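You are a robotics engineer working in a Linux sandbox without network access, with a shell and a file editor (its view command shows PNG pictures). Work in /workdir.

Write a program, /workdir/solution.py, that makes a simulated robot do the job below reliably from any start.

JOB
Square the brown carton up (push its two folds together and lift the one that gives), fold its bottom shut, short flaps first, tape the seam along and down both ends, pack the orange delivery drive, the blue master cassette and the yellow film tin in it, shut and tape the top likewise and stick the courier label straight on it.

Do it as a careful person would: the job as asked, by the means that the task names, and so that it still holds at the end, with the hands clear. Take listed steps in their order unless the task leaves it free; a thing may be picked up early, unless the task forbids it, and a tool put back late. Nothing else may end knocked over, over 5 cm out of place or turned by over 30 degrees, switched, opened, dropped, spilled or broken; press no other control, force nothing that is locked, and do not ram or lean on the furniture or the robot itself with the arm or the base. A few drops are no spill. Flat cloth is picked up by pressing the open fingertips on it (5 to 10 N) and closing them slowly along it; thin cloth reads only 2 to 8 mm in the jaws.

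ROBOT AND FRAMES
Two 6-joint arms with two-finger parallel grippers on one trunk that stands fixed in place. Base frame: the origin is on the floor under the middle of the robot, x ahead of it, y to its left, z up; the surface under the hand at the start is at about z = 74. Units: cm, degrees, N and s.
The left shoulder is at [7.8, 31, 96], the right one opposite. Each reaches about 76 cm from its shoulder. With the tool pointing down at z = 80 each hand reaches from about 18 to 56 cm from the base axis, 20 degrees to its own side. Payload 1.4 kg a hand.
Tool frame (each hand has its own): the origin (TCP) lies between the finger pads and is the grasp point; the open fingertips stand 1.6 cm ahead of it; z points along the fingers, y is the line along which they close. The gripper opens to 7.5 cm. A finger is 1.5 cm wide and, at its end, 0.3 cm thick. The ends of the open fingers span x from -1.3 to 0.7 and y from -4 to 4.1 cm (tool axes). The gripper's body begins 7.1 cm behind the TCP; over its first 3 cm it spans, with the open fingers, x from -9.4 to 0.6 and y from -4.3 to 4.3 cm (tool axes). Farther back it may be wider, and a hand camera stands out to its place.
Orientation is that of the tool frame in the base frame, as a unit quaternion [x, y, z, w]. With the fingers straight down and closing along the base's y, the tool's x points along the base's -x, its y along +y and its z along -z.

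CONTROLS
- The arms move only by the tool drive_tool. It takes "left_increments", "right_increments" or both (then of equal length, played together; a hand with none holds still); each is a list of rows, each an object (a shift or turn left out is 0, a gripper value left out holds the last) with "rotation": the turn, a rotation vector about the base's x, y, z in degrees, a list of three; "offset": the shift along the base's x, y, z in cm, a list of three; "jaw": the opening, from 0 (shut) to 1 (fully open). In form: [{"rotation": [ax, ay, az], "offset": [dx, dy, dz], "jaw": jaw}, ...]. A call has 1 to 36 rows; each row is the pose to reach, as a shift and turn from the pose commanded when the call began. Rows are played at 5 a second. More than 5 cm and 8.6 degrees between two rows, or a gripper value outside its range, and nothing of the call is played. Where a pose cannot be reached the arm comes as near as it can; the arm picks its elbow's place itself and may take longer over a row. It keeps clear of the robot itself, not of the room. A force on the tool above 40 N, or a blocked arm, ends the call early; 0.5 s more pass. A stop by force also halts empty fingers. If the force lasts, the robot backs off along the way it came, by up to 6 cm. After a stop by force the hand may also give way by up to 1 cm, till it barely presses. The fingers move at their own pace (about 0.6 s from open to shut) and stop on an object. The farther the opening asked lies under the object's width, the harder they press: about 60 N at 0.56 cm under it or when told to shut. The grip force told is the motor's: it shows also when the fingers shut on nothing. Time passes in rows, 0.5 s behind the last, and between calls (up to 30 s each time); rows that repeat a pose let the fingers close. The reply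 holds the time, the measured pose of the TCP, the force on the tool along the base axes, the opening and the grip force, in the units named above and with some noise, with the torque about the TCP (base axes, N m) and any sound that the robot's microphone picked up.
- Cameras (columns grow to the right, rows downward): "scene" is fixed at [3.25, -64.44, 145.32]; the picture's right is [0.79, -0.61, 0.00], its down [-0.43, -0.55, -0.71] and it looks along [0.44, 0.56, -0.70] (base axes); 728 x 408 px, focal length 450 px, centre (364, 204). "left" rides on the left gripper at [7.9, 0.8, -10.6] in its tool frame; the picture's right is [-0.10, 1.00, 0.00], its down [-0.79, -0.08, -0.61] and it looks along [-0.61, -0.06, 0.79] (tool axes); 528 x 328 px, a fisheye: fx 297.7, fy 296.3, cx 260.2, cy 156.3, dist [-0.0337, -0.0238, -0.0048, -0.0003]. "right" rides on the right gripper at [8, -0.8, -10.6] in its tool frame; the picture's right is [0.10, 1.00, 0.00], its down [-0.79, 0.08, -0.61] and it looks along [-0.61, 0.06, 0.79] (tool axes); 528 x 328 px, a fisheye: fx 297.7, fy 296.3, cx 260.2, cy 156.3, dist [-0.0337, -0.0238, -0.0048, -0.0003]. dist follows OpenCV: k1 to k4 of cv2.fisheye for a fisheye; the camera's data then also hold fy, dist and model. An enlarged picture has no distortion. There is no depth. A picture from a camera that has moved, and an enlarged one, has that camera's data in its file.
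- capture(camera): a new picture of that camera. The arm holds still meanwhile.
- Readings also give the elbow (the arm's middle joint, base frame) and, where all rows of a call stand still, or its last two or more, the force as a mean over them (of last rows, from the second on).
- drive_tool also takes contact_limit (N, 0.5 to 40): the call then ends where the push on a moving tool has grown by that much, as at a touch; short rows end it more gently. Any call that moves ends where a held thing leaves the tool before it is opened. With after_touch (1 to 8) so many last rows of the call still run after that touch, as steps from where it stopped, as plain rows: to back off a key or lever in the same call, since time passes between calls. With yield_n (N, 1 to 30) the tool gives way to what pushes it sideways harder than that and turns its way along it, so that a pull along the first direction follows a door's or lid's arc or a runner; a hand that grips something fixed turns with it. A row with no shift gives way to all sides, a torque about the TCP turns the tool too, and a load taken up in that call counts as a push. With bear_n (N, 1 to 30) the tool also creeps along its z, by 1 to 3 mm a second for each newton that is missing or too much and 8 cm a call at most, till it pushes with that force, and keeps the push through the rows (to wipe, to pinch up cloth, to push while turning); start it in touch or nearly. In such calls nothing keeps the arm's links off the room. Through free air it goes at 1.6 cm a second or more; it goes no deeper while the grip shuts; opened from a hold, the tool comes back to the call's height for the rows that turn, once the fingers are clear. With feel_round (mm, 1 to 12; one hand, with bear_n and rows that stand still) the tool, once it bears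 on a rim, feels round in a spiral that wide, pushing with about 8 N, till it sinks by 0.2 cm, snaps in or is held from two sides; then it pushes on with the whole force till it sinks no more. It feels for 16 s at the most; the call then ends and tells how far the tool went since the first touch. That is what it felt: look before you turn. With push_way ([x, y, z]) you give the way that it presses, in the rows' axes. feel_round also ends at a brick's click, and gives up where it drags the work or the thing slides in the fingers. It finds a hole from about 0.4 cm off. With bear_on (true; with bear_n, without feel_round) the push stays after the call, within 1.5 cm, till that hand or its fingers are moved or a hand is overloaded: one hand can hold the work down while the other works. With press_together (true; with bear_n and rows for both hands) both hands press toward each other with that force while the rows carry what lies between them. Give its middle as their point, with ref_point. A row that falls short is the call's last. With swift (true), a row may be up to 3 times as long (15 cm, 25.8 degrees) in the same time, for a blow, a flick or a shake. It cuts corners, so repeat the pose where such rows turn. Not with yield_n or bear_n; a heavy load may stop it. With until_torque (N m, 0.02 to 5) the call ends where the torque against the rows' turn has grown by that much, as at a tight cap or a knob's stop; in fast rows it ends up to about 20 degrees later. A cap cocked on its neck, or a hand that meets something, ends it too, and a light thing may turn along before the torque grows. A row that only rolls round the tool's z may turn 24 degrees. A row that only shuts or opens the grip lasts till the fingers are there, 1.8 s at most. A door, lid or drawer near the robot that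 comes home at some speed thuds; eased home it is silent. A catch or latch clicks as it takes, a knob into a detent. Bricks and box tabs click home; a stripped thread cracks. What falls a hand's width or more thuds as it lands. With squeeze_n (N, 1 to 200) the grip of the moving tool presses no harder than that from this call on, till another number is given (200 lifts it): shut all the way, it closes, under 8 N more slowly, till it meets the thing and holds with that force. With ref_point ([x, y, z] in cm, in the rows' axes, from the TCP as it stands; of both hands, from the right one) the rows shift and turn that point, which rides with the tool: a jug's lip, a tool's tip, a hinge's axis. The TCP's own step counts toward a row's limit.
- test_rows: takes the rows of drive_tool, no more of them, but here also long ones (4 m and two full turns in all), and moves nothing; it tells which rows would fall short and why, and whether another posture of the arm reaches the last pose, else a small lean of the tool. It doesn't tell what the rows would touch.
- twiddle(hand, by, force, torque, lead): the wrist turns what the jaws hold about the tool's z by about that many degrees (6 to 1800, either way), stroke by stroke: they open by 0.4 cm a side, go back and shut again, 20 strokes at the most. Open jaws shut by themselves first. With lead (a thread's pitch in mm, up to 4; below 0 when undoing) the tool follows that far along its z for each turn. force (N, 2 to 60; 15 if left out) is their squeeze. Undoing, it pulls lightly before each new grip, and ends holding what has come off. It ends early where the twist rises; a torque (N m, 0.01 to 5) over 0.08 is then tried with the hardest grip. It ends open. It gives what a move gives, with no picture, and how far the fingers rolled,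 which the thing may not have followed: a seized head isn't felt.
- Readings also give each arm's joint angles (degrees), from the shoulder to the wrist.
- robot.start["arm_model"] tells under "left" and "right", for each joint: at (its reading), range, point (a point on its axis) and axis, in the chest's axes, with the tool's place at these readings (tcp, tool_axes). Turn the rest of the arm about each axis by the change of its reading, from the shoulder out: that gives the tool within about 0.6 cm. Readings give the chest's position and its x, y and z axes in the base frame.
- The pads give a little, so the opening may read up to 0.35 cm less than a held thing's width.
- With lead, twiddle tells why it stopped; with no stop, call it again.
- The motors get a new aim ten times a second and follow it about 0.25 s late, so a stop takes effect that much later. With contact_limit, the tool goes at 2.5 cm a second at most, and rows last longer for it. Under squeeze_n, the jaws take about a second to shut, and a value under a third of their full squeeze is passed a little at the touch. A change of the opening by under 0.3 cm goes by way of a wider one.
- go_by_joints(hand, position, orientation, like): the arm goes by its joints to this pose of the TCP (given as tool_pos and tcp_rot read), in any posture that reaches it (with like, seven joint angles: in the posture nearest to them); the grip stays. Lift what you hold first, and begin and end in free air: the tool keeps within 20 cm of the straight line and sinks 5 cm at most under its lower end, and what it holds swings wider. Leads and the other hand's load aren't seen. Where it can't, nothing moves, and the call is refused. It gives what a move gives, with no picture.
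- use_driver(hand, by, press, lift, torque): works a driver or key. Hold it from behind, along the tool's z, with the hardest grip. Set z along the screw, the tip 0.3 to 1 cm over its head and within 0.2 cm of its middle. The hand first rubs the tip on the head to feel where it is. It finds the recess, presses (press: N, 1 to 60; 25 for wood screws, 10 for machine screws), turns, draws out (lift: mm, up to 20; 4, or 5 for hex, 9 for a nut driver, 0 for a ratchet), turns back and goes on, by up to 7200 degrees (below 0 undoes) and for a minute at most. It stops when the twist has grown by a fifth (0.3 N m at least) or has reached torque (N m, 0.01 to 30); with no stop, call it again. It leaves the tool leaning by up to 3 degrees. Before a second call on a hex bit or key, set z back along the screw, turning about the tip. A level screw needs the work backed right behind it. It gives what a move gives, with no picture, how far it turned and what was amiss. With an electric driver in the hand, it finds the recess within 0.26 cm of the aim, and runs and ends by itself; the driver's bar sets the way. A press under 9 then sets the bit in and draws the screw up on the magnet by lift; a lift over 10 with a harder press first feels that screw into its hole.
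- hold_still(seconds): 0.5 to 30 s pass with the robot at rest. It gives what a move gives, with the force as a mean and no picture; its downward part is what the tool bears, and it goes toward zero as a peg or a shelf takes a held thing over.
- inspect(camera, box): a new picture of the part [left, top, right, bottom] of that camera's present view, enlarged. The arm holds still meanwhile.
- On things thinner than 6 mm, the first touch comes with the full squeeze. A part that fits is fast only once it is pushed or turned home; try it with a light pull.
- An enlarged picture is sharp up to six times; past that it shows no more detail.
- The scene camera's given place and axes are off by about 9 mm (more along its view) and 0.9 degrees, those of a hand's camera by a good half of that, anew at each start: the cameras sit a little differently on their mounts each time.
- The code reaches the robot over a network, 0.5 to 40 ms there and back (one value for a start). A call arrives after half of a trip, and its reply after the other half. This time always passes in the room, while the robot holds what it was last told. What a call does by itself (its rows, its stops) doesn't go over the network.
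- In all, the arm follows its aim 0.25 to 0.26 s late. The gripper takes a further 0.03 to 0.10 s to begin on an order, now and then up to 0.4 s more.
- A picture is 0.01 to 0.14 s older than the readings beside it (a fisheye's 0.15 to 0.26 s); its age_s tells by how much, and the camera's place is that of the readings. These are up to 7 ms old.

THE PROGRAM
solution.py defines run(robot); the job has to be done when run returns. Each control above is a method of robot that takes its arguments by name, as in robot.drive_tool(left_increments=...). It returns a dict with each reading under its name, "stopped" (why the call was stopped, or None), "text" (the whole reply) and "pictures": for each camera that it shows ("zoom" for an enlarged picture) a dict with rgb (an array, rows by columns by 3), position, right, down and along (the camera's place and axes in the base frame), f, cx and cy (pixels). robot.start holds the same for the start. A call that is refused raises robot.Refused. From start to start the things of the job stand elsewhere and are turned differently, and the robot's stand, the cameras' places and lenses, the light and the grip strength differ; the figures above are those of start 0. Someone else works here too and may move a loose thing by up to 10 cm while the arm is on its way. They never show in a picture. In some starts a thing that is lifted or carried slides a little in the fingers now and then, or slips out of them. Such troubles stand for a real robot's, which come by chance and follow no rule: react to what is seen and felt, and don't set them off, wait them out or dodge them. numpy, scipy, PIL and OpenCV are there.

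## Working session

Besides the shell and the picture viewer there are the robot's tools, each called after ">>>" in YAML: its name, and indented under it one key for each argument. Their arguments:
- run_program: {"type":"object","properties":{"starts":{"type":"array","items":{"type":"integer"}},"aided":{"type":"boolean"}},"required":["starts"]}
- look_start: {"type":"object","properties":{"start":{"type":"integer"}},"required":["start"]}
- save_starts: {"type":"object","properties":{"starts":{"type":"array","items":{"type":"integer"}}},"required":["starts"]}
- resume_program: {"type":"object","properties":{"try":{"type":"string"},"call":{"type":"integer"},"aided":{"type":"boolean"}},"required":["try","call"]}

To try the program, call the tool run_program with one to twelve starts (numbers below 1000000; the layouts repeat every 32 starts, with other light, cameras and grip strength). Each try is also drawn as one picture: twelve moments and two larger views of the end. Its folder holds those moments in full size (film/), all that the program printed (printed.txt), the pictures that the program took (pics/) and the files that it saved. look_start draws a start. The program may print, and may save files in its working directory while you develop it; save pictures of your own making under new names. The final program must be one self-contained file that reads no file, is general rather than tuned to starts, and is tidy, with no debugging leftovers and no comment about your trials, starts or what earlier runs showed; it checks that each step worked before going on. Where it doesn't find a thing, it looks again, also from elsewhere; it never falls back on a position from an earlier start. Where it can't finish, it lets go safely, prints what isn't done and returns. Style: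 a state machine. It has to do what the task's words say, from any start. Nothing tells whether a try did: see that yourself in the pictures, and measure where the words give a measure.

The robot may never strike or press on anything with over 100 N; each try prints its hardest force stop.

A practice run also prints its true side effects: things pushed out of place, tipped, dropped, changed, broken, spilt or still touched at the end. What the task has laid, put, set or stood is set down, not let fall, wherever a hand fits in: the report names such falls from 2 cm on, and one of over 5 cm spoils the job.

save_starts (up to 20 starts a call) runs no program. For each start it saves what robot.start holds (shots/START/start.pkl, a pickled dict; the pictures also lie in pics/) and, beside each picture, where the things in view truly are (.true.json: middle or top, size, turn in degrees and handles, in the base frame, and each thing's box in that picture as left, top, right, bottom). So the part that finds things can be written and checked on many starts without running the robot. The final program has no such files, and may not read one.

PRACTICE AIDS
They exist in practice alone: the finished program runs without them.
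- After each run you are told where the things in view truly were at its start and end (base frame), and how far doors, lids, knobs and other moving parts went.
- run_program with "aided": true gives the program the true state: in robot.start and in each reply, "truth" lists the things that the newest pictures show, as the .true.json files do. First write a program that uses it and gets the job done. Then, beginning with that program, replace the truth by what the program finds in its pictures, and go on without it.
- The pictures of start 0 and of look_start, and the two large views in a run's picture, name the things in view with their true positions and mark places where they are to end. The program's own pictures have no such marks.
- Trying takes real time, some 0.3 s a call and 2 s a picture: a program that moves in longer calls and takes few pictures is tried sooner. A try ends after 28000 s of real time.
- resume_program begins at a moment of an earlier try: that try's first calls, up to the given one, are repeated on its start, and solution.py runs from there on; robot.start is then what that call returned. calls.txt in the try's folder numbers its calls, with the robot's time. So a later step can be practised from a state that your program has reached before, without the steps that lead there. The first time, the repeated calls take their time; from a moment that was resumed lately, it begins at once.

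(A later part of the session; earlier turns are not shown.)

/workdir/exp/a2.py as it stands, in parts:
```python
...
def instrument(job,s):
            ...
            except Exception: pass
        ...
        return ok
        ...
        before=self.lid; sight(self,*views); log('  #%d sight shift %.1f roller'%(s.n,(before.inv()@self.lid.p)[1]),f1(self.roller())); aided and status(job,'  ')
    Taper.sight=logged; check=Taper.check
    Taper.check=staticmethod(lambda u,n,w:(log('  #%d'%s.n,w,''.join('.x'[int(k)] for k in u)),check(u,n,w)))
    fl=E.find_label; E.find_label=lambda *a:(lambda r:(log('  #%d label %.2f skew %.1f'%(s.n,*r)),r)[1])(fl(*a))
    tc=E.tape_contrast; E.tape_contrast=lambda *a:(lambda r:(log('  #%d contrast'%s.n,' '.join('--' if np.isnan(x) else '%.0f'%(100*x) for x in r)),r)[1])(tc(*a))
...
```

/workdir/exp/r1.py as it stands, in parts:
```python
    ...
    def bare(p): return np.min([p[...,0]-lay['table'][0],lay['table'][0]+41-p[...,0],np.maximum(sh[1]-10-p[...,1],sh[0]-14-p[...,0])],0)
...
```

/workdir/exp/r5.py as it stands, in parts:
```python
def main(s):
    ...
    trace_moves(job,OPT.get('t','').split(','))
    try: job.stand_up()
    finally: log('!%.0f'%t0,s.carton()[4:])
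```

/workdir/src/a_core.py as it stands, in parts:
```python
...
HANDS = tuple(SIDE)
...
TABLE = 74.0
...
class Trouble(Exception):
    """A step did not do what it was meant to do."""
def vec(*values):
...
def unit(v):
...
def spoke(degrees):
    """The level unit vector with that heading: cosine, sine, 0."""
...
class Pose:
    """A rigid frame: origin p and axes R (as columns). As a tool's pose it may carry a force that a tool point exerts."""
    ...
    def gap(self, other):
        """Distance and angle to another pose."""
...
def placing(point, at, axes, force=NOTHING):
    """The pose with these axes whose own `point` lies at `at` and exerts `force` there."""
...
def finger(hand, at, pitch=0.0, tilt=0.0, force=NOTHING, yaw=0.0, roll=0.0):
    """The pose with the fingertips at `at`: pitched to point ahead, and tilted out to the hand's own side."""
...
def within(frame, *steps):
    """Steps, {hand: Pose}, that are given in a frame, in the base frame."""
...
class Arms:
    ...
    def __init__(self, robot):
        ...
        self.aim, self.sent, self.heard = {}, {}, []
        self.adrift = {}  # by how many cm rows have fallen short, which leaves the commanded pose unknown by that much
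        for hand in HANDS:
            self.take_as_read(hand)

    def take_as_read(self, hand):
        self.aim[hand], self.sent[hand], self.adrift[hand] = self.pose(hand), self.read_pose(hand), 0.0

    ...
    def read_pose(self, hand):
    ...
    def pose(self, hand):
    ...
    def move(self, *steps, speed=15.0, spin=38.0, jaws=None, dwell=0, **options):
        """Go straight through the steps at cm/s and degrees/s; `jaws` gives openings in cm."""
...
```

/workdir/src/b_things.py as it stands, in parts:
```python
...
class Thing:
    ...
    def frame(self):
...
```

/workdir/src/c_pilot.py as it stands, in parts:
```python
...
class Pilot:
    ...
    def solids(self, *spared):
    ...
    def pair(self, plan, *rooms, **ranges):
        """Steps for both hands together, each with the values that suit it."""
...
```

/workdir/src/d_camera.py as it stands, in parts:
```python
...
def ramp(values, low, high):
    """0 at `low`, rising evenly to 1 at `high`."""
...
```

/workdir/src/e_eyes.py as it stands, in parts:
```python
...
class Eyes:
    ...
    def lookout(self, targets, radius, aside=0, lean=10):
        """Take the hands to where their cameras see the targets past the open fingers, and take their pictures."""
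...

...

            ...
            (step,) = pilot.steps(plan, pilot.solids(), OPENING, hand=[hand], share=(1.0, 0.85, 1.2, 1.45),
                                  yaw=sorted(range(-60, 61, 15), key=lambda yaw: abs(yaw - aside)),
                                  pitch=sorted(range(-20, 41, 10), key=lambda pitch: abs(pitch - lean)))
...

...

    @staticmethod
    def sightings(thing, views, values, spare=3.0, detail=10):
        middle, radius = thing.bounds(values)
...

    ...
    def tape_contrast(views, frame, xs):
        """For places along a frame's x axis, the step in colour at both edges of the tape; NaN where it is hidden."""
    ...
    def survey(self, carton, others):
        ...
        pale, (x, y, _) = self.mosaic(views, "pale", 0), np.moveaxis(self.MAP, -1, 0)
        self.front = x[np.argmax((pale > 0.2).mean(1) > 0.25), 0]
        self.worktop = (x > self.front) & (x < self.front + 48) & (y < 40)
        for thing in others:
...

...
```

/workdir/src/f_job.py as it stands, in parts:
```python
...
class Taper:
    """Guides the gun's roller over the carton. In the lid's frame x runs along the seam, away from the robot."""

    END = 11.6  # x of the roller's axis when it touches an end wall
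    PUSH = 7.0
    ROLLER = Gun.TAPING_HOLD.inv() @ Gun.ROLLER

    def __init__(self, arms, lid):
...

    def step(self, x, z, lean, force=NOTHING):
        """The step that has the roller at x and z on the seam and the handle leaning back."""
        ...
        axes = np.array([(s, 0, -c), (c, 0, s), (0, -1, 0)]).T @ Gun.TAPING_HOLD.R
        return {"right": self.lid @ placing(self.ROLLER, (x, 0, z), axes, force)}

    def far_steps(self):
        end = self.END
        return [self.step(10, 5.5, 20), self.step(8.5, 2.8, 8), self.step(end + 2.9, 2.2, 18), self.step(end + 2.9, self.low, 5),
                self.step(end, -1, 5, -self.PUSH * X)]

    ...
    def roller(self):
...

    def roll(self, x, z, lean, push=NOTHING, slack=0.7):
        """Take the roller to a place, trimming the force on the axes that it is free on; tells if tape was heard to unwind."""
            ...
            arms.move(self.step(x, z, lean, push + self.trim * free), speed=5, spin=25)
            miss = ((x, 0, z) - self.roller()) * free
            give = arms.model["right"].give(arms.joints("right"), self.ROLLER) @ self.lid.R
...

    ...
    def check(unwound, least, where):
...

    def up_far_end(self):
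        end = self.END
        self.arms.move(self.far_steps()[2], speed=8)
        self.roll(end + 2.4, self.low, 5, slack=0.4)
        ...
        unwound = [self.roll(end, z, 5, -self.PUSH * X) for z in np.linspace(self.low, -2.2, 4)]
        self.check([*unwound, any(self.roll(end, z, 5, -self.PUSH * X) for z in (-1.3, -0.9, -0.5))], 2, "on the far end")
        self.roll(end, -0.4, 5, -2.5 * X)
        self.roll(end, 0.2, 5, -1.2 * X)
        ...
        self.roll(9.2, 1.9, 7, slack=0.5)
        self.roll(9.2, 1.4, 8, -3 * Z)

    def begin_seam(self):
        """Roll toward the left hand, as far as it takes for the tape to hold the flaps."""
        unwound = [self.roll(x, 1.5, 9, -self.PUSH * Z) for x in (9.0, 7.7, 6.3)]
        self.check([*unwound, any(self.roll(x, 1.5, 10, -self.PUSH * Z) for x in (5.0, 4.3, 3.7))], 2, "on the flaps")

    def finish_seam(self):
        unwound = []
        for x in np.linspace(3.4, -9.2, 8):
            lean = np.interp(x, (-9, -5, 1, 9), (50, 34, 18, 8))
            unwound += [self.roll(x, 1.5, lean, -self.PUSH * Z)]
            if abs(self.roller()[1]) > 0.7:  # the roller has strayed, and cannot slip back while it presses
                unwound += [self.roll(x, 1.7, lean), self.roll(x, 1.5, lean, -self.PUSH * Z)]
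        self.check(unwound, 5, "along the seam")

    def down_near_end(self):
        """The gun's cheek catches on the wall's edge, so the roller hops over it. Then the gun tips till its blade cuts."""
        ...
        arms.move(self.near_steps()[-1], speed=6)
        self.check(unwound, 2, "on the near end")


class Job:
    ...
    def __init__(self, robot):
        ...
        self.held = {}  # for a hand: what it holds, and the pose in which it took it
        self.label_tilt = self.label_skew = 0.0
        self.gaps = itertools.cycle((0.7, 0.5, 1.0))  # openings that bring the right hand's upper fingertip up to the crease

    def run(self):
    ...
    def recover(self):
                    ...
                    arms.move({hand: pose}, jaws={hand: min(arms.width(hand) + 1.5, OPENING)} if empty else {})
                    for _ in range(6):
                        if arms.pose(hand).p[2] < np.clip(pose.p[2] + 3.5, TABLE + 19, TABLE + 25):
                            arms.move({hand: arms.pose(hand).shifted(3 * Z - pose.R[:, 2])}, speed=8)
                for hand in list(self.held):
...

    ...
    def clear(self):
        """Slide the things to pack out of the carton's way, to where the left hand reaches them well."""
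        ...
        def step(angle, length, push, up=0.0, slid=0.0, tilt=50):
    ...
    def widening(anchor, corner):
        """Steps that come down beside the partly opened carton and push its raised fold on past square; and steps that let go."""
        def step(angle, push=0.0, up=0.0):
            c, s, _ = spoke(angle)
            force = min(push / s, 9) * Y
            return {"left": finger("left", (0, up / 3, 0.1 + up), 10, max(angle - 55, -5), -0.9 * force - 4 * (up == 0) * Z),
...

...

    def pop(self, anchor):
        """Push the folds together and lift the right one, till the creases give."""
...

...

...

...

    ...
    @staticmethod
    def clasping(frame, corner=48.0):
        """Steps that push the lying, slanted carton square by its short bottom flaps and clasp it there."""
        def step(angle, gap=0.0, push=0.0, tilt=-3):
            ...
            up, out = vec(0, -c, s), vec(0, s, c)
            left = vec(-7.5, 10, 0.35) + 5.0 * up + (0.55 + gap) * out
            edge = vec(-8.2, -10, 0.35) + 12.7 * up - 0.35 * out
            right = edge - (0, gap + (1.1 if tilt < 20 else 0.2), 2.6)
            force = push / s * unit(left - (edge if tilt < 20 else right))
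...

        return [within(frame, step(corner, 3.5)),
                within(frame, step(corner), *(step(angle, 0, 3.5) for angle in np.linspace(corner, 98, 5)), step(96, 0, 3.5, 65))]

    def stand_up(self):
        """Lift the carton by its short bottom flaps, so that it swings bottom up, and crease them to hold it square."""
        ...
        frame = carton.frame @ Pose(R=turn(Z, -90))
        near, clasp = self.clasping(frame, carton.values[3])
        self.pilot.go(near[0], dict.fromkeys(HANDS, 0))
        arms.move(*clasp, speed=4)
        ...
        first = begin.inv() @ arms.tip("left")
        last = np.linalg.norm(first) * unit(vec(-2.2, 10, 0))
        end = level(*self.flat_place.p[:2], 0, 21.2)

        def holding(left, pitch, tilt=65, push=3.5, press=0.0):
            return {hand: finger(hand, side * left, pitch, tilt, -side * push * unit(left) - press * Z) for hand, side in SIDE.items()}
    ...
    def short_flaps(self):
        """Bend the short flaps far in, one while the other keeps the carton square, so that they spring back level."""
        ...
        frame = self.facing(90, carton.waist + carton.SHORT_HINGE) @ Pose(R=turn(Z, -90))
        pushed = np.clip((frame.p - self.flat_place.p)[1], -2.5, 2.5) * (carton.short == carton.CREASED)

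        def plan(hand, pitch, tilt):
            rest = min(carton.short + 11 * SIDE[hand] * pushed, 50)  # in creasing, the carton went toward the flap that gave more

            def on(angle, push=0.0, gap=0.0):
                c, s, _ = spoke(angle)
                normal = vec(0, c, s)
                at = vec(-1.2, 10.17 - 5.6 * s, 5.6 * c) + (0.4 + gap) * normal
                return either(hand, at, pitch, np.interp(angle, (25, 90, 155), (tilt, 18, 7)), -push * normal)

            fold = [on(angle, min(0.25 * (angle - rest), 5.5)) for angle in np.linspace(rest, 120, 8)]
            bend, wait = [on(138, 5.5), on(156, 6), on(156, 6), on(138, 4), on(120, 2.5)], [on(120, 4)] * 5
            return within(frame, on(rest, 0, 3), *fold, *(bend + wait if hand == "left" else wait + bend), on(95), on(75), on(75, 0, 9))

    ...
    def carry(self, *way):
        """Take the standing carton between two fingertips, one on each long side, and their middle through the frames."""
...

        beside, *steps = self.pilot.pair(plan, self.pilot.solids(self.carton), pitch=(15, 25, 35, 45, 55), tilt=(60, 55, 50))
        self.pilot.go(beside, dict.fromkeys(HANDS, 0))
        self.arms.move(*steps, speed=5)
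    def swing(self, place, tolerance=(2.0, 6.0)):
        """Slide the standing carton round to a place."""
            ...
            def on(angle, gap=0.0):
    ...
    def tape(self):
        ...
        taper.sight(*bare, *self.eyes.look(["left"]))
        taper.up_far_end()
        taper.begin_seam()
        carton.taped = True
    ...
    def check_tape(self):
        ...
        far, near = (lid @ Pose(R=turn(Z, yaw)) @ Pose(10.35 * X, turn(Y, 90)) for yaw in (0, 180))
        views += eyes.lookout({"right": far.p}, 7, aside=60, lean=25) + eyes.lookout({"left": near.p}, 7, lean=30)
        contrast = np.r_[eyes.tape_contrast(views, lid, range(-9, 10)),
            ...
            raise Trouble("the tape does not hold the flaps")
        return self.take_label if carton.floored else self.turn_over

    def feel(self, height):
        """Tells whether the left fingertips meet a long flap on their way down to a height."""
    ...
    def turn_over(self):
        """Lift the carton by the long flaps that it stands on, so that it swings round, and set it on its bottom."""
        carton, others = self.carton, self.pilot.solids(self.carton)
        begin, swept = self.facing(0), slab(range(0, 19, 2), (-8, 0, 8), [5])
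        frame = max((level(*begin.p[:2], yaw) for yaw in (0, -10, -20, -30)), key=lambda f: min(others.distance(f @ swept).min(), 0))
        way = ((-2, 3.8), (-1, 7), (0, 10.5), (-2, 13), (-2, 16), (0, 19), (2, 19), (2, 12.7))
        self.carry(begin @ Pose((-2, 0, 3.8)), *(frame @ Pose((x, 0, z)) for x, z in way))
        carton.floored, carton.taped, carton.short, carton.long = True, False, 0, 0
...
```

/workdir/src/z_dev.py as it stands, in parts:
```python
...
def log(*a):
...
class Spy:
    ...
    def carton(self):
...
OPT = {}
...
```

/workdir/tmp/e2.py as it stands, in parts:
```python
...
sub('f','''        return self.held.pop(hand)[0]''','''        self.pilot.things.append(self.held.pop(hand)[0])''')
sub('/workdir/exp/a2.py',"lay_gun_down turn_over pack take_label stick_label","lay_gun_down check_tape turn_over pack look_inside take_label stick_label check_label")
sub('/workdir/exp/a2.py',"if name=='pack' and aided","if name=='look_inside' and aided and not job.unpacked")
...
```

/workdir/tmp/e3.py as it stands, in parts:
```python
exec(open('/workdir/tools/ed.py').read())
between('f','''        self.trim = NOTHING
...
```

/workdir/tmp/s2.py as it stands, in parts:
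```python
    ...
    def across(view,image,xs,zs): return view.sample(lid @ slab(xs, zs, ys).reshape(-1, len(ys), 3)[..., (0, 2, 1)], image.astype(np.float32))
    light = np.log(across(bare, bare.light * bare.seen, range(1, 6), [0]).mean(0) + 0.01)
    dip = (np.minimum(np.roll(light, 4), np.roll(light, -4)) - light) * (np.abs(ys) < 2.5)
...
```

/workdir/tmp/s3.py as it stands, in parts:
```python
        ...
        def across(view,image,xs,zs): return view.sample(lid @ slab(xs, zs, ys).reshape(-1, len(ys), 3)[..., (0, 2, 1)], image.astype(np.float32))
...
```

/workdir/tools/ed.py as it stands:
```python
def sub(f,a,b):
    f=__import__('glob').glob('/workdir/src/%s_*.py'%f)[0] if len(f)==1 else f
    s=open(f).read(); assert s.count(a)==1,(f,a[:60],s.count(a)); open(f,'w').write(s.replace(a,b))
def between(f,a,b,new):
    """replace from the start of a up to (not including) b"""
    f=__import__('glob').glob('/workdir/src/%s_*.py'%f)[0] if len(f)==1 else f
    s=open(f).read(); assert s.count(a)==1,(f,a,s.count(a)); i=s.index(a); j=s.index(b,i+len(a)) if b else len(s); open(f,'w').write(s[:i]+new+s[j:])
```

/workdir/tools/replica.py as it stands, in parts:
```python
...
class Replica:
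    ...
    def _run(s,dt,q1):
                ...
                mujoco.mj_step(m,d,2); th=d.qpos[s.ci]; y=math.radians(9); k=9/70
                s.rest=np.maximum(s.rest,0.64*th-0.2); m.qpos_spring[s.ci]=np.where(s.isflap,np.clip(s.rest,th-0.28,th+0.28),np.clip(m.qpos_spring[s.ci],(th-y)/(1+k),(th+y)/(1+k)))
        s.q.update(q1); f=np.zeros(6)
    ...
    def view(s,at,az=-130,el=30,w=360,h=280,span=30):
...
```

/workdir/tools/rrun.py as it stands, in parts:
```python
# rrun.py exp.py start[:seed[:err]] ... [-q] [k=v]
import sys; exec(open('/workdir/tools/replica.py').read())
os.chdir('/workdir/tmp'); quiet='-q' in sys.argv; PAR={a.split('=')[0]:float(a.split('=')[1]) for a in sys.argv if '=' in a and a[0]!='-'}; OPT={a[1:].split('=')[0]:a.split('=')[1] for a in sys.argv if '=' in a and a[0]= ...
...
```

```bash
cd /workdir; cat > tmp/e.py <<'E'
exec(open('tools/ed.py').read())
sub('a','''            for hand in HANDS:
                self.take_as_read(hand)
            raise Trouble(self.reading["stopped"])''','''            for hand in HANDS:
                self.take_as_read(hand, 1.0)
            raise Trouble(self.reading["stopped"])''')
sub('a','''    def take_as_read(self, hand):
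        self.aim[hand], self.sent[hand], self.adrift[hand] = self.pose(hand), self.read_pose(hand), 0.0''','''    def take_as_read(self, hand, adrift=0.0):
        self.aim[hand], self.sent[hand], self.adrift[hand] = self.pose(hand), self.read_pose(hand), adrift''')
sub('a','# by how many cm rows have fallen short, which leaves the commanded pose unknown by that much','# by how many cm the commanded pose is in doubt, after stops and rows that fell short')
sub('e','''        self.front = x[np.argmax((pale > 0.2).mean(1) > 0.25), 0]
''','''        share = (pale > 0.2).mean(1)[x[:, 0] < 48]
        self.front = x[np.argmax(share[2:] - share[:-2]) + 1, 0]
''')
sub('e','yaw=sorted(range(-60, 61, 15),','yaw=sorted(range(-60, max(aside, 60) + 1, 15),')
# taper
sub('f','''        return {"right": self.lid @ placing(self.ROLLER, (x, 0, z), axes, force)}
''','''        return {"right": self.lid @ placing(self.ROLLER, (x, self.DRIFT * x, z), axes, force)}
''')
sub('f','''    PUSH = 7.0
''','''    PUSH = 7.0
    DRIFT = 0.04  # the laden wrist lets the roller drift left by that much for each cm that it comes nearer
''')
sub('f','miss = ((x, 0, z) - self.roller()) * free','miss = ((x, self.DRIFT * x, z) - self.roller()) * free')
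sub('f','if abs(self.roller()[1]) > 0.7:','if abs(self.roller()[1] - self.DRIFT * x) > 0.8:')
between('f','        light = np.log(across(bare','    def roll(','''        light = np.log(across(bare, bare.light * bare.seen, range(-1, 4), [0]).mean(0) + 0.01)
        dip = (np.minimum(np.roll(light, 4), np.roll(light, -4)) - light) * (np.abs(ys) < 2.5)
        changed = ramp(np.abs(np.log((view.smooth + 9) / (bare.smooth + 9))).max(-1), 0.2, 0.4)
        tape = ramp(view.strength, 0.3, 0.5) * (1 + changed) - 1
        band = across(view, tape * view.seen, [x - 1.2], z - np.linspace(0.4, 1.8, 6)).mean(0)
        match = np.convolve(band, np.ones(49) / 49, "same")
        if match.max() < 0.3:
            raise Trouble("the tape gun's roller does not show over the seam")
        seam, trust = (ys[dip.argmax()], min(match.max() / 0.65, 1) ** 2) if dip.max() > 0.06 else (0.0, 0.5)
        self.lid = self.lid @ Pose(max(trust, 0.5) * (seam + y - ys[match > match.max() - 0.01].mean()) * Y)

''')
between('f','    @staticmethod\n    def check(unwound','        end = self.END\n        self.arms.move(self.far_steps()[2]','''    def up_far_end(self):
        """Tells whether the tape was heard to take."""
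''')
sub('f','''        self.check([*unwound, any(self.roll(end, z, 5, -self.PUSH * X) for z in (-1.3, -0.9, -0.5))], 2, "on the far end")
''','''        unwound += [any(self.roll(end, z, 5, -self.PUSH * X) for z in (-1.3, -0.9, -0.5))]
''')
sub('f','''        self.roll(9.2, 1.4, 8, -3 * Z)
''','''        self.roll(9.2, 1.4, 8, -3 * Z)
        return sum(unwound) > 1
''')
sub('f','''        self.check([*unwound, any(self.roll(x, 1.5, 10, -self.PUSH * Z) for x in (5.0, 4.3, 3.7))], 2, "on the flaps")
''','''        unwound += [any(self.roll(x, 1.5, 10, -self.PUSH * Z) for x in (5.0, 4.3, 3.7))]
        if not any(unwound):
            raise Trouble("the tape did not take on the flaps")
''')
between('f','        unwound = []\n        for x in np.linspace(3.4','    def down_near_end','''        for x in np.linspace(3.4, -9.2, 8):
            lean = np.interp(x, (-9, -5, 1, 9), (50, 34, 18, 8))
            self.roll(x, 1.5, lean, -self.PUSH * Z)
            if abs(self.roller()[1] - self.DRIFT * x) > 0.8:  # the roller has strayed, and cannot slip back while it presses
                self.roll(x, 1.7, lean)
                self.roll(x, 1.5, lean, -self.PUSH * Z)

''')
sub('f','''        self.check(unwound, 2, "on the near end")
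''','')
sub('f','        taper.up_far_end()\n','        self.far_end_heard = taper.up_far_end()\n')
sub('f','''        self.label_tilt = self.label_skew = 0.0
''','''        self.label_tilt = self.label_skew = 0.0
        self.far_end_heard, self.mended = False, collections.Counter()
''')
between('f','        views += eyes.lookout({"right": far.p}','        return self.take_label if','''        views += eyes.lookout({"right": far.p}, 7, aside=90, lean=25) + eyes.lookout({"left": near.p}, 7, lean=30)
        stretches = (eyes.tape_contrast(views, lid, range(-9, 10)), eyes.tape_contrast(views, near, (1, 2, 3)),
                     np.nan_to_num(eyes.tape_contrast(views, far, (1, 2, 3))) + self.far_end_heard)
        if self.feel(carton.lid + 1.2):
            carton.taped = False
            raise Trouble("the tape does not hold the flaps")
        if any((np.maximum(contrast[1:], contrast[:-1]) < 0.12).any() for contrast in stretches):
            self.mended[carton.floored] += 1
            if self.mended[carton.floored] < 3:
                return self.long_flaps
            print("Not done: the tape seems to have a gap.")
''')
sub('f','''                    for _ in range(6):
                        if arms.pose(hand).p[2] < np.clip(pose.p[2] + 3.5, TABLE + 19, TABLE + 25):
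''','''                    rise, highest = (3.5, 25) if empty else (8.0, 41)
                    for _ in range(6):
                        if arms.pose(hand).p[2] < np.clip(pose.p[2] + rise, TABLE + 19, TABLE + highest):
''')
sub('f','''        beside, *steps = self.pilot.pair(plan, self.pilot.solids(self.carton), pitch=(15, 25, 35, 45, 55), tilt=(60, 55, 50))
''','''        for tilts in ((60, 55, 50), (44, 38, 32)):  # the steeper the fingers, the less they hold
            beside, *steps = self.pilot.pair(plan, self.pilot.solids(self.carton), pitch=(15, 25, 35, 45, 55), tilt=tilts)
            if min(map(self.pilot.margin, steps)) > -0.3:
                break
''')
sub('f','''        carton, others = self.carton, self.pilot.solids(self.carton)
        begin, swept''','''        carton, others = self.carton, self.pilot.solids(self.carton)
        self.swing(self.tape_place, (3.0, 12.0))
        begin, swept''')
sub('f','''        way = ((-2, 3.8), (-1, 7), (0, 10.5), (-2, 13), (-2, 16), (0, 19), (2, 19), (2, 12.7))
        self.carry(begin @ Pose((-2, 0, 3.8)),''','''        way = ((-2.8, 3.8), (-1.5, 7), (0, 11), (-2, 13.7), (-2, 16.5), (0, 19.7), (2.8, 19.7), (2.8, 12.7))
        self.carry(begin @ Pose((-2.8, 0, 3.8)),''')
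# widening
between('f','        def step(angle, push=0.0, up=0.0):\n            c, s, _ = spoke(angle)\n            force = min','    def pop(','''        def step(angle, push=0.0, gap=0.0, up=0.0):
            c, s, _ = spoke(angle)
            force = min(push / s, 9) * Y
            return {"left": finger("left", (0, gap, 0.1 + up), 10, max(angle - 55, -5), -0.9 * force - 4 * (up == 0) * Z),
                    "right": finger("right", (0, -21 - 13 * c - gap, max(13 * s - 2.6, 0.8) + up), 10, 7 - angle / 6, force)}

        return (within(anchor, step(corner, 0, 3, 6), step(corner, 0, 2.5), step(corner),
                       *(step(angle, 4.5) for angle in np.linspace(corner, 106, 5))),
                within(anchor, step(70, 1), step(52), step(45, 0, 2.5, 6)))

''')
# clasp
sub('f','left = vec(-7.5, 10, 0.35) + 5.0 * up','left = vec(-7.5, 10, 0.35) + 6.3 * up')
sub('f','(1.1 if tilt < 20 else 0.2), 2.6)','(1.1 if tilt < 20 else 0.2), 2.9)')
sub('f','*(step(angle, 0, 3.5) for angle in np.linspace(corner, 98, 5)), step(96, 0, 3.5, 65))]','*(step(angle, 0, 4) for angle in np.linspace(corner, 98, 5)), step(96, 0, 4.2, 65))]')
sub('f','unit(vec(-2.2, 10, 0))','unit(vec(-1.6, 10, 0))')
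sub('f','def holding(left, pitch, tilt=65, push=3.5,','def holding(left, pitch, tilt=65, push=4.2,')
between('f','        pushed = np.clip((frame.p - self.flat_place.p)','            def on(angle, push=0.0, gap=0.0):\n                c, s, _ = spoke(angle)\n                normal = vec(0, c, s)\n                at = vec(-1.2','''
        def plan(hand, pitch, tilt):
''')
sub('f','''            fold = [on(angle, min(0.25 * (angle - rest), 5.5)) for angle in np.linspace(rest, 120, 8)]''','''            fold = [on(angle, np.clip(0.25 * (angle - carton.short), 0, 5.5)) for angle in np.linspace(0, 120, 8)]''')
sub('f','on(rest, 0, 3), *fold','on(0, 0, 3), *fold')
sub('tools/replica.py','np.clip(m.qpos_spring[s.ci],(th-y)/(1+k),(th+y)/(1+k)))','np.maximum(s.rest,.035))')
sub('exp/a2.py','''    Taper.sight=logged; check=Taper.check
    Taper.check=staticmethod(lambda u,n,w:(log('  #%d'%s.n,w,''.join('.x'[int(k)] for k in u)),check(u,n,w)))
''','''    Taper.sight=logged; roll=Taper.roll; U=[]
    Taper.roll=lambda *a,**k:(lambda r:(U.append('.x'[r]),r)[1])(roll(*a,**k))
    for nm,w in (('up_far_end','on the far end'),('begin_seam','on the flaps'),('finish_seam','along the seam'),('down_near_end','on the near end')):
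        setattr(Taper,nm,lambda t,g=getattr(Taper,nm),w=w:(U.clear(),g(t),log('  #%d'%s.n,w,''.join(U)))[1])
''')
E
python3 tmp/e.py; grep -n "stiffness" tools/replica.py | cut -c1-330; grep -n "carton.short\|CREASED" src/*.py | cut -c1-170
```

```text
39:            Mf=(0.0205*9/16 if 'flap' in n else 0.0028)*l*P['crease']; s.cre.append((n,Mf)); return '<joint name="%s" axis="%s" stiffness="%g" damping="0.04" armature="2e-4" %s/>'%(n,ax,Mf/math.radians(9),rg or 'range="-2.74 %g"'%(1.58 if l==20 else 2.74))
src/b_things.py:99:    CREASED, SPRUNG = 28.0, 45.0  # the short flaps once they hold the carton square, and the long ones when let go
src/f_job.py:526:        carton.lying, carton.short = False, carton.CREASED
src/f_job.py:530:            carton.lying, carton.short, carton.values = True, 0, fallen
src/f_job.py:583:            fold = [on(angle, np.clip(0.25 * (angle - carton.short), 0, 5.5)) for angle in np.linspace(0, 120, 8)]
src/f_job.py:590:        carton.short = 88
src/f_job.py:779:        carton.floored, carton.taped, carton.short, carton.long = True, False, 0, 0
src/f_job.py:782:            carton.floored, carton.taped, carton.short, carton.long = False, True, 90, 90
```

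```bash
cd /workdir; python3 - <<'E'
exec(open('tools/ed.py').read())
sub('tools/replica.py',"if 'flap' in n else 0.0028)","if 'flap' in n else 0.0016)")
sub('tools/replica.py','''damping="0.04" armature="2e-4" %s/>'%(n,ax,Mf/math.radians(9),''','''damping="0.04" armature="2e-4" frictionloss="%g" %s/>'%(n,ax,Mf/math.radians(9),0 if 'flap' in n else .004,''')
E
cat tools/rrun.py | head -30; for th in 48 60; do python3 tools/rrun.py exp/r5.py -q -th=$th 4:1 4:2 4:3 4:4 4:5 4:6 4:7 4:8 2>&1 | grep '!' | cut -c1-120; echo; done
```

```text
# rrun.py exp.py start[:seed[:err]] ... [-q] [k=v]
import sys; exec(open('/workdir/tools/replica.py').read())
os.chdir('/workdir/tmp'); quiet='-q' in sys.argv; PAR={a.split('=')[0]:float(a.split('=')[1]) for a in sys.argv if '=' in a and a[0]!='-'}; OPT={a[1:].split('=')[0]:a.split('=')[1] for a in sys.argv if '=' in a and a[0]=='-'}
OUT=[]
def log(*a): OUT.append(' '.join(str(x) for x in a))
def snap(s,c,cm=22,az=-150,el=25):
    if not quiet: s._r.view(c,az,el,span=cm*1.2)
RESUME=None; REPLICA=True
exec(compile(open('/workdir/'+sys.argv[1]).read(),sys.argv[1],'exec'))
def one(a):
    OUT.clear(); v=a.split(':'); R=Replica(int(v[0]),int(v[1]) if len(v)>1 else 0,float(v[2]) if len(v)>2 else float(len(v)>1),**PAR)
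    s=Spy(R)
    try: main(s)
    except Exception as e:
        import traceback; log('!',repr(e),['%s:%d'%(f.name,f.lineno) for f in traceback.extract_tb(sys.exc_info()[2])[3:]])
    if R.frames: mont(R.frames,'/workdir/tmp/a.png',cols=min(4,len(R.frames)))
    return '\n'.join(['== %s %s'%(a,' '.join('%s %.3g'%kv for kv in R.P.items()))]+OUT) if not quiet else a+' '+' ; '.join(l.strip() for l in OUT if l.startswith('!') or 'stopped' in l or ('-h' in sys.argv and 'HIT' in l) or 'ROOM' in l)
import multiprocessing as mp
with mp.Pool(2) as p:
    for o in p.imap(one,[a for a in sys.argv[2:] if a[0].isdigit()]): print(o,flush=True)
4:1 !46 39.3,-6.3,78.7 y21 r0 p90 th43 ; ! Trouble('the carton does not stand square') []
4:2 !46 42.4,-4.5,78.8 y16 r0 p90 th43 ; ! Trouble('the carton does not stand square') []
4:3 !46 -221.6,-6.4,-17789.3 y31 r48 p-30 th48 ; ! Trouble('the carton does not stand square') []
4:4 !46 38.1,-7.1,78.8 y22 r0 p90 th43 ; ! Trouble('the carton does not stand square') []
4:5 !46 52.1,-6.6,85.4 y-14 r-0 p-180 th46 ; ! Trouble('the carton does not stand square') []
4:6 !46 52.6,-4.7,85.4 y-17 r-0 p-180 th45 ; ! Trouble('the carton does not stand square') []
4:7 !46 41.8,-10.1,85.1 y73 r-0 p129 th46 ; ! Trouble('the carton does not stand square') []
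4:8 !46 43.9,-2.1,85.4 y14 r-0 p-180 th75 bot 30/21/-6/-3

4:1 !59 43.9,-0.4,85.4 y11 r0 p-180 th82 bot 44/3/-4/0
4:2 !59 43.2,-2.0,85.4 y9 r0 p-180 th80 bot 33/25/-4/-2
4:3 !59 45.0,-2.8,85.4 y7 r-0 p-180 th76 bot 26/19/-4/-2
4:4 !59 44.8,-2.7,85.4 y8 r0 p-180 th80 bot 37/11/-4/0
4:5 !59 44.3,-2.7,85.4 y9 r0 p-180 th76 bot 25/19/-4/-2
4:6 !59 44.1,-2.4,85.4 y6 r0 p-180 th82 bot 40/28/-3/-1
4:7 !59 44.6,-3.3,85.4 y5 r0 p-180 th78 bot 33/17/-4/-1
4:8 !59 46.6,-3.4,85.4 y1 r0 p-180 th76 bot 23/22/-3/-3
```

```bash
cd /workdir; grep -n "src" tools/replica.py tools/lib.py | cut -c1-200; sed -n 10,58p tools/replica.py | cut -c1-260 | grep -n "wall\|crease\|P=" 
```

```text
tools/lib.py:2:for _f in sorted(_g.glob('/workdir/src/*.py')): exec(compile(open(_f).read(),_f,'exec'))
4:        s.P=P=dict(dict(mu=U(0.9,1.4),tor=U(0.0005,0.0015),fr=U(0.7,1.6),crease=U(0.85,1.2),mass=0.07,mut=U(0.35,0.5)),**P)
30:            Mf=(0.0205*9/16 if 'flap' in n else 0.0016)*l*P['crease']; s.cre.append((n,Mf)); return '<joint name="%s" axis="%s" stiffness="%g" damping="0.04" armature="2e-4" frictionloss="%g" %s/>'%(n,ax,Mf/math.radians(9),0 if 'flap' in n else .004,rg or 'ran
31:        def wall(n,l):   # wall along local -x from its hinge, outside is -y
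32:            hz=4.8 if l==20 else 4.45; t=box((-l/2,-.175,0),(l/2,.175,hz),den+' name="%s wall"'%n)
36:        body+='<body name="carton" pos="%s" quat="%s"><freejoint name="carton"/>'%(S(vec(c[0],c[1],74.36)/100+R@X*.1),Q(R))+wall('front',20)
37:        body+='<body>'+hinge('left wall','0 0 -1',18,'range=".035 3.1"')+'<body pos="-.13 0 0" euler="0 0 3.14159265">'+wall('left',13)+'</body><body pos="-.13 0 0">'+hinge('back wall','0 0 1',9)+'<body pos="-.2 0 0" euler="0 0 3.14159265">'+wall('back',20)+'<
38:        body+='<body pos="-.2 0 0">'+hinge('right wall','0 0 -1',9)+wall('right',13)+'</body></body>'
39:        eq+='<joint joint1="left wall" joint2="right wall" solimp=".999 .9999 .001"/><joint joint1="left wall" joint2="back wall" solimp=".999 .9999 .001"/>'
```

```bash
cd /workdir; python3 - <<'E'
exec(open('tools/ed.py').read())
sub('tools/replica.py',"else 0.0016)","else P['wall']/400)")
sub('tools/replica.py',"mass=0.07,","mass=0.07,wall=.45,")
sub('tools/lib.py',"_g.glob('/workdir/src/*.py')","_g.glob('/workdir/'+__import__('os').environ.get('SRC','src')+'/*.py')")
E
run(){ python3 tools/rrun.py exp/r5.py -q -th=$1 wall=$2 4:1 4:2 4:3 4:4 4:5 4:6 4:7 4:8 2>&1 | grep '!' | sed -E 's/^[^!]*!([0-9]+) [^ ]+ y[-0-9]+ r[-0-9]+ (p[-0-9]+) th([0-9]+)( bot [-0-9]+\/[-0-9]+)?.*/\1>\2:\3\4/; s/p-?180://; s/ bot /,/' | tr '\n' ' '; echo; }
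for w in .33 .45; do for src in old/src_1340 src; do for th in 44 56; do echo -n "$w $src: "; SRC=$src run $th $w; done; done; done
```

```text
.33 old/src_1340: 41>82,38/25 41>81,36/29 41>78,28/22 41>68,5/1 41>80,30/28 41>80,32/24 41>80,26/34 41>74,18/15 
.33 old/src_1340: 54>72,13/13 54>83,33/34 54>72,7/18 54>74,1/0 54>80,23/27 54>76,19/17 54>77,0/3 54>76,9/1 
.33 src: 41>81,38/24 41>p90:34 41>67,18/7 41>79,32/25 41>82,37/30 41>p90:33 41>64,16/4 41>80,36/17 
.33 src: 54>83,35/35 54>82,34/30 54>79,24/26 54>80,25/28 54>82,32/32 54>82,34/28 54>p-91:78,24/23 54>78,20/24 
.45 old/src_1340: 41>83,46/24 41>80,36/27 41>78,34/16 41>71,22/7 41>81,38/29 41>p-161:45 41>72,22/16 41>71,19/15 
.45 old/src_1340: 54>72,19/11 54>81,34/28 54>79,24/29 54>64,4/0 54>77,24/23 54>77,26/20 54>79,24/32 54>69,12/0 
.45 src: 41>76,29/21 41>p90:36 41>p90:38 41>80,38/12 41>50,0/3 41>45 41>71,26/8 41>82,43/15 
.45 src: 54>80,34/28 54>82,37/27 54>80,34/20 54>76,25/19 54>82,36/30 54>82,37/26 54>77,26/20 54>69,14/9 
```

```bash
cd /workdir; python3 - <<'E'
exec(open('tools/ed.py').read())
sub('f','''    def clasping(frame, corner=48.0):
        """Steps that push the lying, slanted carton square by its short bottom flaps and clasp it there."""''','''    def clasping(frame, corner=48.0, stagger=4.4):
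        """Steps that push the lying, slanted carton square by its short bottom flaps and clasp it with staggered fingertips."""''')
sub('f','+ 6.3 * up','+ (9.9 - stagger) * up')
sub('f','0.2), 2.9)','0.2), 2.8)')
sub('f','''        near, clasp = self.clasping(frame, carton.values[3])
''','''        stagger = np.interp(carton.values[3], (40, 58), (5.3, 3.4))  # more of it would skew the carton the other way
        near, clasp = self.clasping(frame, carton.values[3], stagger)
''')
sub('f','unit(vec(-1.6, 10, 0))','unit(vec(-0.44 * stagger, 10, 0))')
sub('exp/r5.py','''    try: job.stand_up()
    finally: log('!%.0f'%t0,s.carton()[4:])''','''    def brief(): return re.sub(r'.* (p[-0-9]+) th([0-9]+)(?: bot ([-0-9]+/[-0-9]+))?.*',r'\\1:\\2,\\3',s.carton()).replace('p-180:','').replace('p180:','')
    try: job.stand_up()
    finally: log('!%.0f>'%t0+brief())
    if 'f' in OPT:
        try: job.short_flaps()
        finally: log('!'+brief())''')
E
cat > tools/r5.sh <<'E'
# r5.sh th wall n [opts]
th=$1; w=$2; n=$3; shift 3; python3 /workdir/tools/rrun.py exp/r5.py -q -th=$th wall=$w $(seq -f '4:%g' 1 $n) "$@" 2>&1 | grep '!' | sed -E 's/^4://; s/ ; !/>/g; s/ !/:/; s/Trouble.*/T/' | tr '\n' ' '; echo
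E
for th in 44 50 56; do bash tools/r5.sh $th .33 16 -f=1; done
```

```text
1:41>83,41/37>87,90/88 2:41>81,36/30>87,88/89 3:41>81,25/37 ; ROOM -0.9 short_flaps.plan {'hand': 'left', 'tilt': 40, 'pitch': 20}>87,86/86 4:41>80,0/1>87,81/87 5:41>77,19/24>87,86/87 6:41>81,35/25>87,90/89 7:41>82,>87,82/83 8:41>76,19/19>87,90/83 9:41>75,18/19>87,89/86 10:41>71,14/6>87,88/88 11:41>81,34/31>87,79/89 12:41>78,22/23>87,88/87 13:41>75,14/20>87,88/88 14:41>81,32/28>87,89/88 15:41>56,> T 16:41>79,34/5>87,79/88 
1:47>83,39/37 ; ROOM -0.7 short_flaps.plan {'hand': 'left', 'tilt': 40, 'pitch': 20}>87,90/88 2:48>82,39/27 ; ROOM -3.8 short_flaps.plan {'hand': 'right', 'tilt': 40, 'pitch': 20}>87,87/88 3:48>78,25/25>87,84/86 4:48>68,5/8>52,4/7> T 5:48>78,22/25>87,86/87 6:48>80,30/25>87,90/89 7:48>70,3/16>76,3/25> T 8:47>78,21/25>87,90/83 9:48>80,29/29>87,89/86 10:48>72,19/7>87,89/88 11:48>81,38/15>87,78/89 12:48>82,34/34>87,89/87 13:47>78,21/25>87,89/88 14:47>82,30/33>87,89/89 15:48>56,> T 16:48>79,33/3>87,79/88 
1:54>82,33/30 ; ROOM -4.1 short_flaps.plan {'hand': 'left', 'tilt': 40, 'pitch': 20}>87,90/88 2:54>82,34/28>87,87/89 3:54>80,24/28>87,85/86 4:54>79,21/27 ; ROOM -3.7 short_flaps.plan {'hand': 'left', 'tilt': 40, 'pitch': 20}>87,89/88 5:54>80,24/26>87,86/87 6:54>82,35/28>87,90/89 7:54>74,11/19>79,11/29> T 8:54>78,23/24 ; ROOM -4.2 short_flaps.plan {'hand': 'left', 'tilt': 40, 'pitch': 20} ; #13 stopped: force stop left q[26. 53. 24. 74. 77. 23.]>87,90/87> T 9:54>82,30/31>87,89/87 10:54>73,18/9>87,89/88 11:54>81,35/18>87,78/90 12:54>83,36/35>87,88/86 13:54>80,23/26>87,89/88 14:54>82,31/35>87,89/88 15:54>62,> T 16:54>79,31/0>87,79/88 
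```

```bash
cd /workdir; python3 tools/rrun.py exp/r5.py -th=56 wall=.33 4:15 4:7 4:8 -f=1 -t=stand_up,fold 2>&1 | cut -c1-230; sed -n 12,24p tools/replica.py | cut -c1-250
```

```text
== 4:15 mu 1.19 tor 0.001 fr 1.12 crease 1.17 mass 0.07 wall 0.33 mut 0.475
#4 t10 stand L[10.7,0.1,-6.9] F-6,-2,0 w-0.1| R[-9.9,2.9,-7.4] F3,1,-0 w-0.1|  box 44.2,-5.4,80.9 y-3 r-0 p90 th91 bot 4/6/0/0
#5 t15 stand L[10.7,-0.1,-6.0] F-3,1,-1 w-0.1| R[-10.2,2.6,-6.7] F5,-1,0 w-0.1|  box 41.3,-3.1,90.3 y3 r3 p162 th87 bot 3/5/0/0
  #6 HIT left bottom flap|left_body 0.5
#6 t18 stand L[11.2,2.0,-2.9] F-7,1,-2 w-0.1| R[-10.4,0.6,-2.5] F7,0,-2 w-0.1|  box 45.3,-3.2,85.4 y7 r-0 p180 th83 top 0/0/3/0
#7 t20 stand L[15.0,-3.5,4.5] F1,0,1 w-0.1| R[-14.6,3.8,4.5] F-1,1,1 w-0.1|  box 44.1,-3.1,85.4 y20 r-0 p-180 th62
!54>62,
! Trouble('the carton does not stand square') []
== 4:7 mu 1.09 tor 0.00137 fr 1.32 crease 1.14 mass 0.07 wall 0.33 mut 0.415
#4 t10 stand L[10.7,-0.1,-7.4] F-5,-1,0 w-0.1| R[-9.4,3.2,-7.7] F1,1,-1 w-0.1|  box 44.0,-5.2,80.9 y-3 r-0 p90 th94 bot 4/5/0/0
#5 t15 stand L[10.5,0.9,2.5] F-3,-1,1 w-0.1| R[-9.7,-2.6,3.1] F5,1,-1 w-0.1|  box 39.6,-3.5,89.1 y-0 r1 p175 th90 bot 5/7/0/0
#6 t18 stand L[9.2,0.1,2.2] F-9,-2,-14 w-0.1| R[-7.0,-3.0,1.8] F7,-1,-13 w-0.1|  box 44.0,-3.7,85.4 y-4 r0 p-180 th100 bot 36/48/-8/-4 top 0/0/-2/6
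#7 t20 stand L[15.5,-0.3,4.4] F1,0,2 w-0.1| R[-14.5,-1.4,4.4] F-1,1,2 w-0.1|  box 43.1,-3.5,85.4 y4 r-0 p-180 th74 bot 11/19/0/-3
!54>74,11/19
#10 t24 fold L[8.9,-0.3,3.6] F-8,0,-8 w-0.1| R[-6.1,0.7,3.8] F7,-1,-8 w-0.1|  box 42.9,-4.6,85.4 y8 r0 p180 th73 bot 29/38/-7/-11
  #11 HIT left bottom flap|left_body 16.3
#11 t26 fold L[11.4,-1.5,-1.9] F-2,-2,-17 w-0.1| R[-5.0,0.3,2.1] F4,-6,-22 w-0.1|  box 43.8,-4.4,85.4 y8 r-0 p-180 th74 bot 19/61/-2/-26 top 0/0/-7/8
  #12 HIT left bottom flap|left_body 14.0
#12 t30 fold L[13.7,-1.2,5.0] F1,0,1 w-0.1| R[-12.9,2.4,5.1] F-0,0,0 w-0.1|  box 42.6,-3.8,85.4 y11 r0 p-180 th79 bot 11/29/0/-3
!79,11/29
! Trouble('a flap did not fold') ['fold:552']
== 4:8 mu 1.32 tor 0.00119 fr 1.58 crease 0.891 mass 0.07 wall 0.33 mut 0.418
#4 t10 stand L[10.1,0.1,-8.5] F-5,-2,1 w-0.1| R[-9.9,3.0,-7.3] F1,1,-1 w-0.1|  box 43.7,-4.9,81.0 y-5 r-1 p90 th98 bot 8/4/0/0
#5 t15 stand L[10.1,-0.1,-8.2] F-2,1,-1 w-0.1| R[-9.9,2.8,-6.6] F5,-1,0 w-0.1|  box 43.5,-3.4,90.0 y1 r-1 p146 th95 bot 9/6/0/0
#6 t18 stand L[7.6,0.1,-6.8] F-6,-5,10 w-0.1| R[-8.1,2.7,-5.8] F8,-4,13 w-0.1|  box 47.7,-3.2,86.5 y-1 r0 p160 th97 bot 53/55/-5/-5 top 1/-1/11/0
#7 t20 stand L[16.7,11.5,4.3] F1,1,2 w-0.1| R[-12.7,7.1,4.3] F-1,0,2 w-0.1|  box 53.1,-5.2,85.4 y-2 r0 p-180 th78 bot 23/24/-2/-2
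!54>78,23/24
  ROOM -4.2 short_flaps.plan {'hand': 'left', 'tilt': 40, 'pitch': 20}
#10 t24 fold L[6.9,1.6,3.7] F-5,-1,-6 w-0.1| R[-6.0,1.1,3.6] F4,-0,-6 w-0.1|  box 53.3,-5.6,85.4 y-3 r0 p180 th82 bot 45/45/-5/-5 top 0/0/0/1
#11 t26 fold L[7.7,1.3,-4.6] F5,0,-4 w-0.1| R[-4.9,1.4,-2.6] F-2,-1,-5 w-0.1|  box 53.4,-5.5,85.4 y-4 r-0 p180 th87 bot 157/114/0/0
#12 t28 fold L[5.5,1.5,-2.8] F2,0,-4 w-0.1| R[-7.3,1.4,-5.0] F-5,-1,-4 w-0.1|  box 53.4,-5.5,85.4 y-4 r0 p180 th87 bot 123/152/0/0 top 0/0/0/1
  #13 stopped: force stop left q[26. 53. 24. 74. 77. 23.]
  #13 STOP row 12 F[-43.  17. -27.] {('table', 'gun_plate'), ('table', 'gun_heel'), ('table', 'gun_nose')}
!87,90/87
! Trouble('force stop left q[26. 53. 24. 74. 77. 23.]') ['move:162', 'move:286', 'play:301']
        rng=s.rng=np.random.default_rng(seed*100+start); U=lambda a,b:(a+b)/2+min(err,1)*rng.uniform(-1,1)*(b-a)/2
        s.P=P=dict(dict(mu=U(0.9,1.4),tor=U(0.0005,0.0015),fr=U(0.7,1.6),crease=U(0.85,1.2),mass=0.07,wall=.45,mut=U(0.35,0.5)),**P)
        d,T=load_start(start); lay=LAY[str(start)]; s.T0=T; s.lay=lay
        s.M={h:ArmModel(d['arm_model'][h],Pose(d['chest position'])) for h in HANDS}
        meshes='';body='';act='';eq='';ex=''
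        for sg,nm in((1,'p'),(-1,'n')):
            th=lambda z:min(0.5+(1.38-z)*0.3,2.0)
            for k,prof in enumerate(([(0.65,1.38),(-1.3,1.38),(-4.6,-3.7),(0.8,-3.7)],[(0.8,-3.7),(-4.6,-3.7),(-10,-6),(-10,-7.1),(1.0,-7.1)])):
                meshes+='<mesh name="f%s%d" vertex="%s"/>'%(nm,k,S(np.array([(x,sg*y,z) for x,z in prof for y in(0,th(z))])/100))
        for h in HANDS:
            M=s.M[h]; p=M.points; bit=2 if h=='left' else 4; cc='contype="%d" conaffinity="%d" rgba=".35 .35 .4 1" '%(bit,7-bit); n=lambda t:cc+'name="%s_%s"'%(h,t)
            links=['',cyl(p[1],p[2],3.3,n('upper'),'capsule'),cyl(p[2]+6*unit(np.cross(p[3]-p[2],M.axes[2])),p[3],3.0,n('fore'),'capsule'),
                   cyl(p[3]-3*M.axes[3],p[3]+3*M.axes[3],3.2,n('j4'))+cyl(p[4]-0.5*unit(p[4]-p[5]-((p[4]-p[5])@M.axes[5])*M.axes[5]),p[4]+4.5*unit(p[4]-p[5]-((p[4]-p[5])@M.axes[5])*M.axes[5]),2.9,n('j5')),'','']
```

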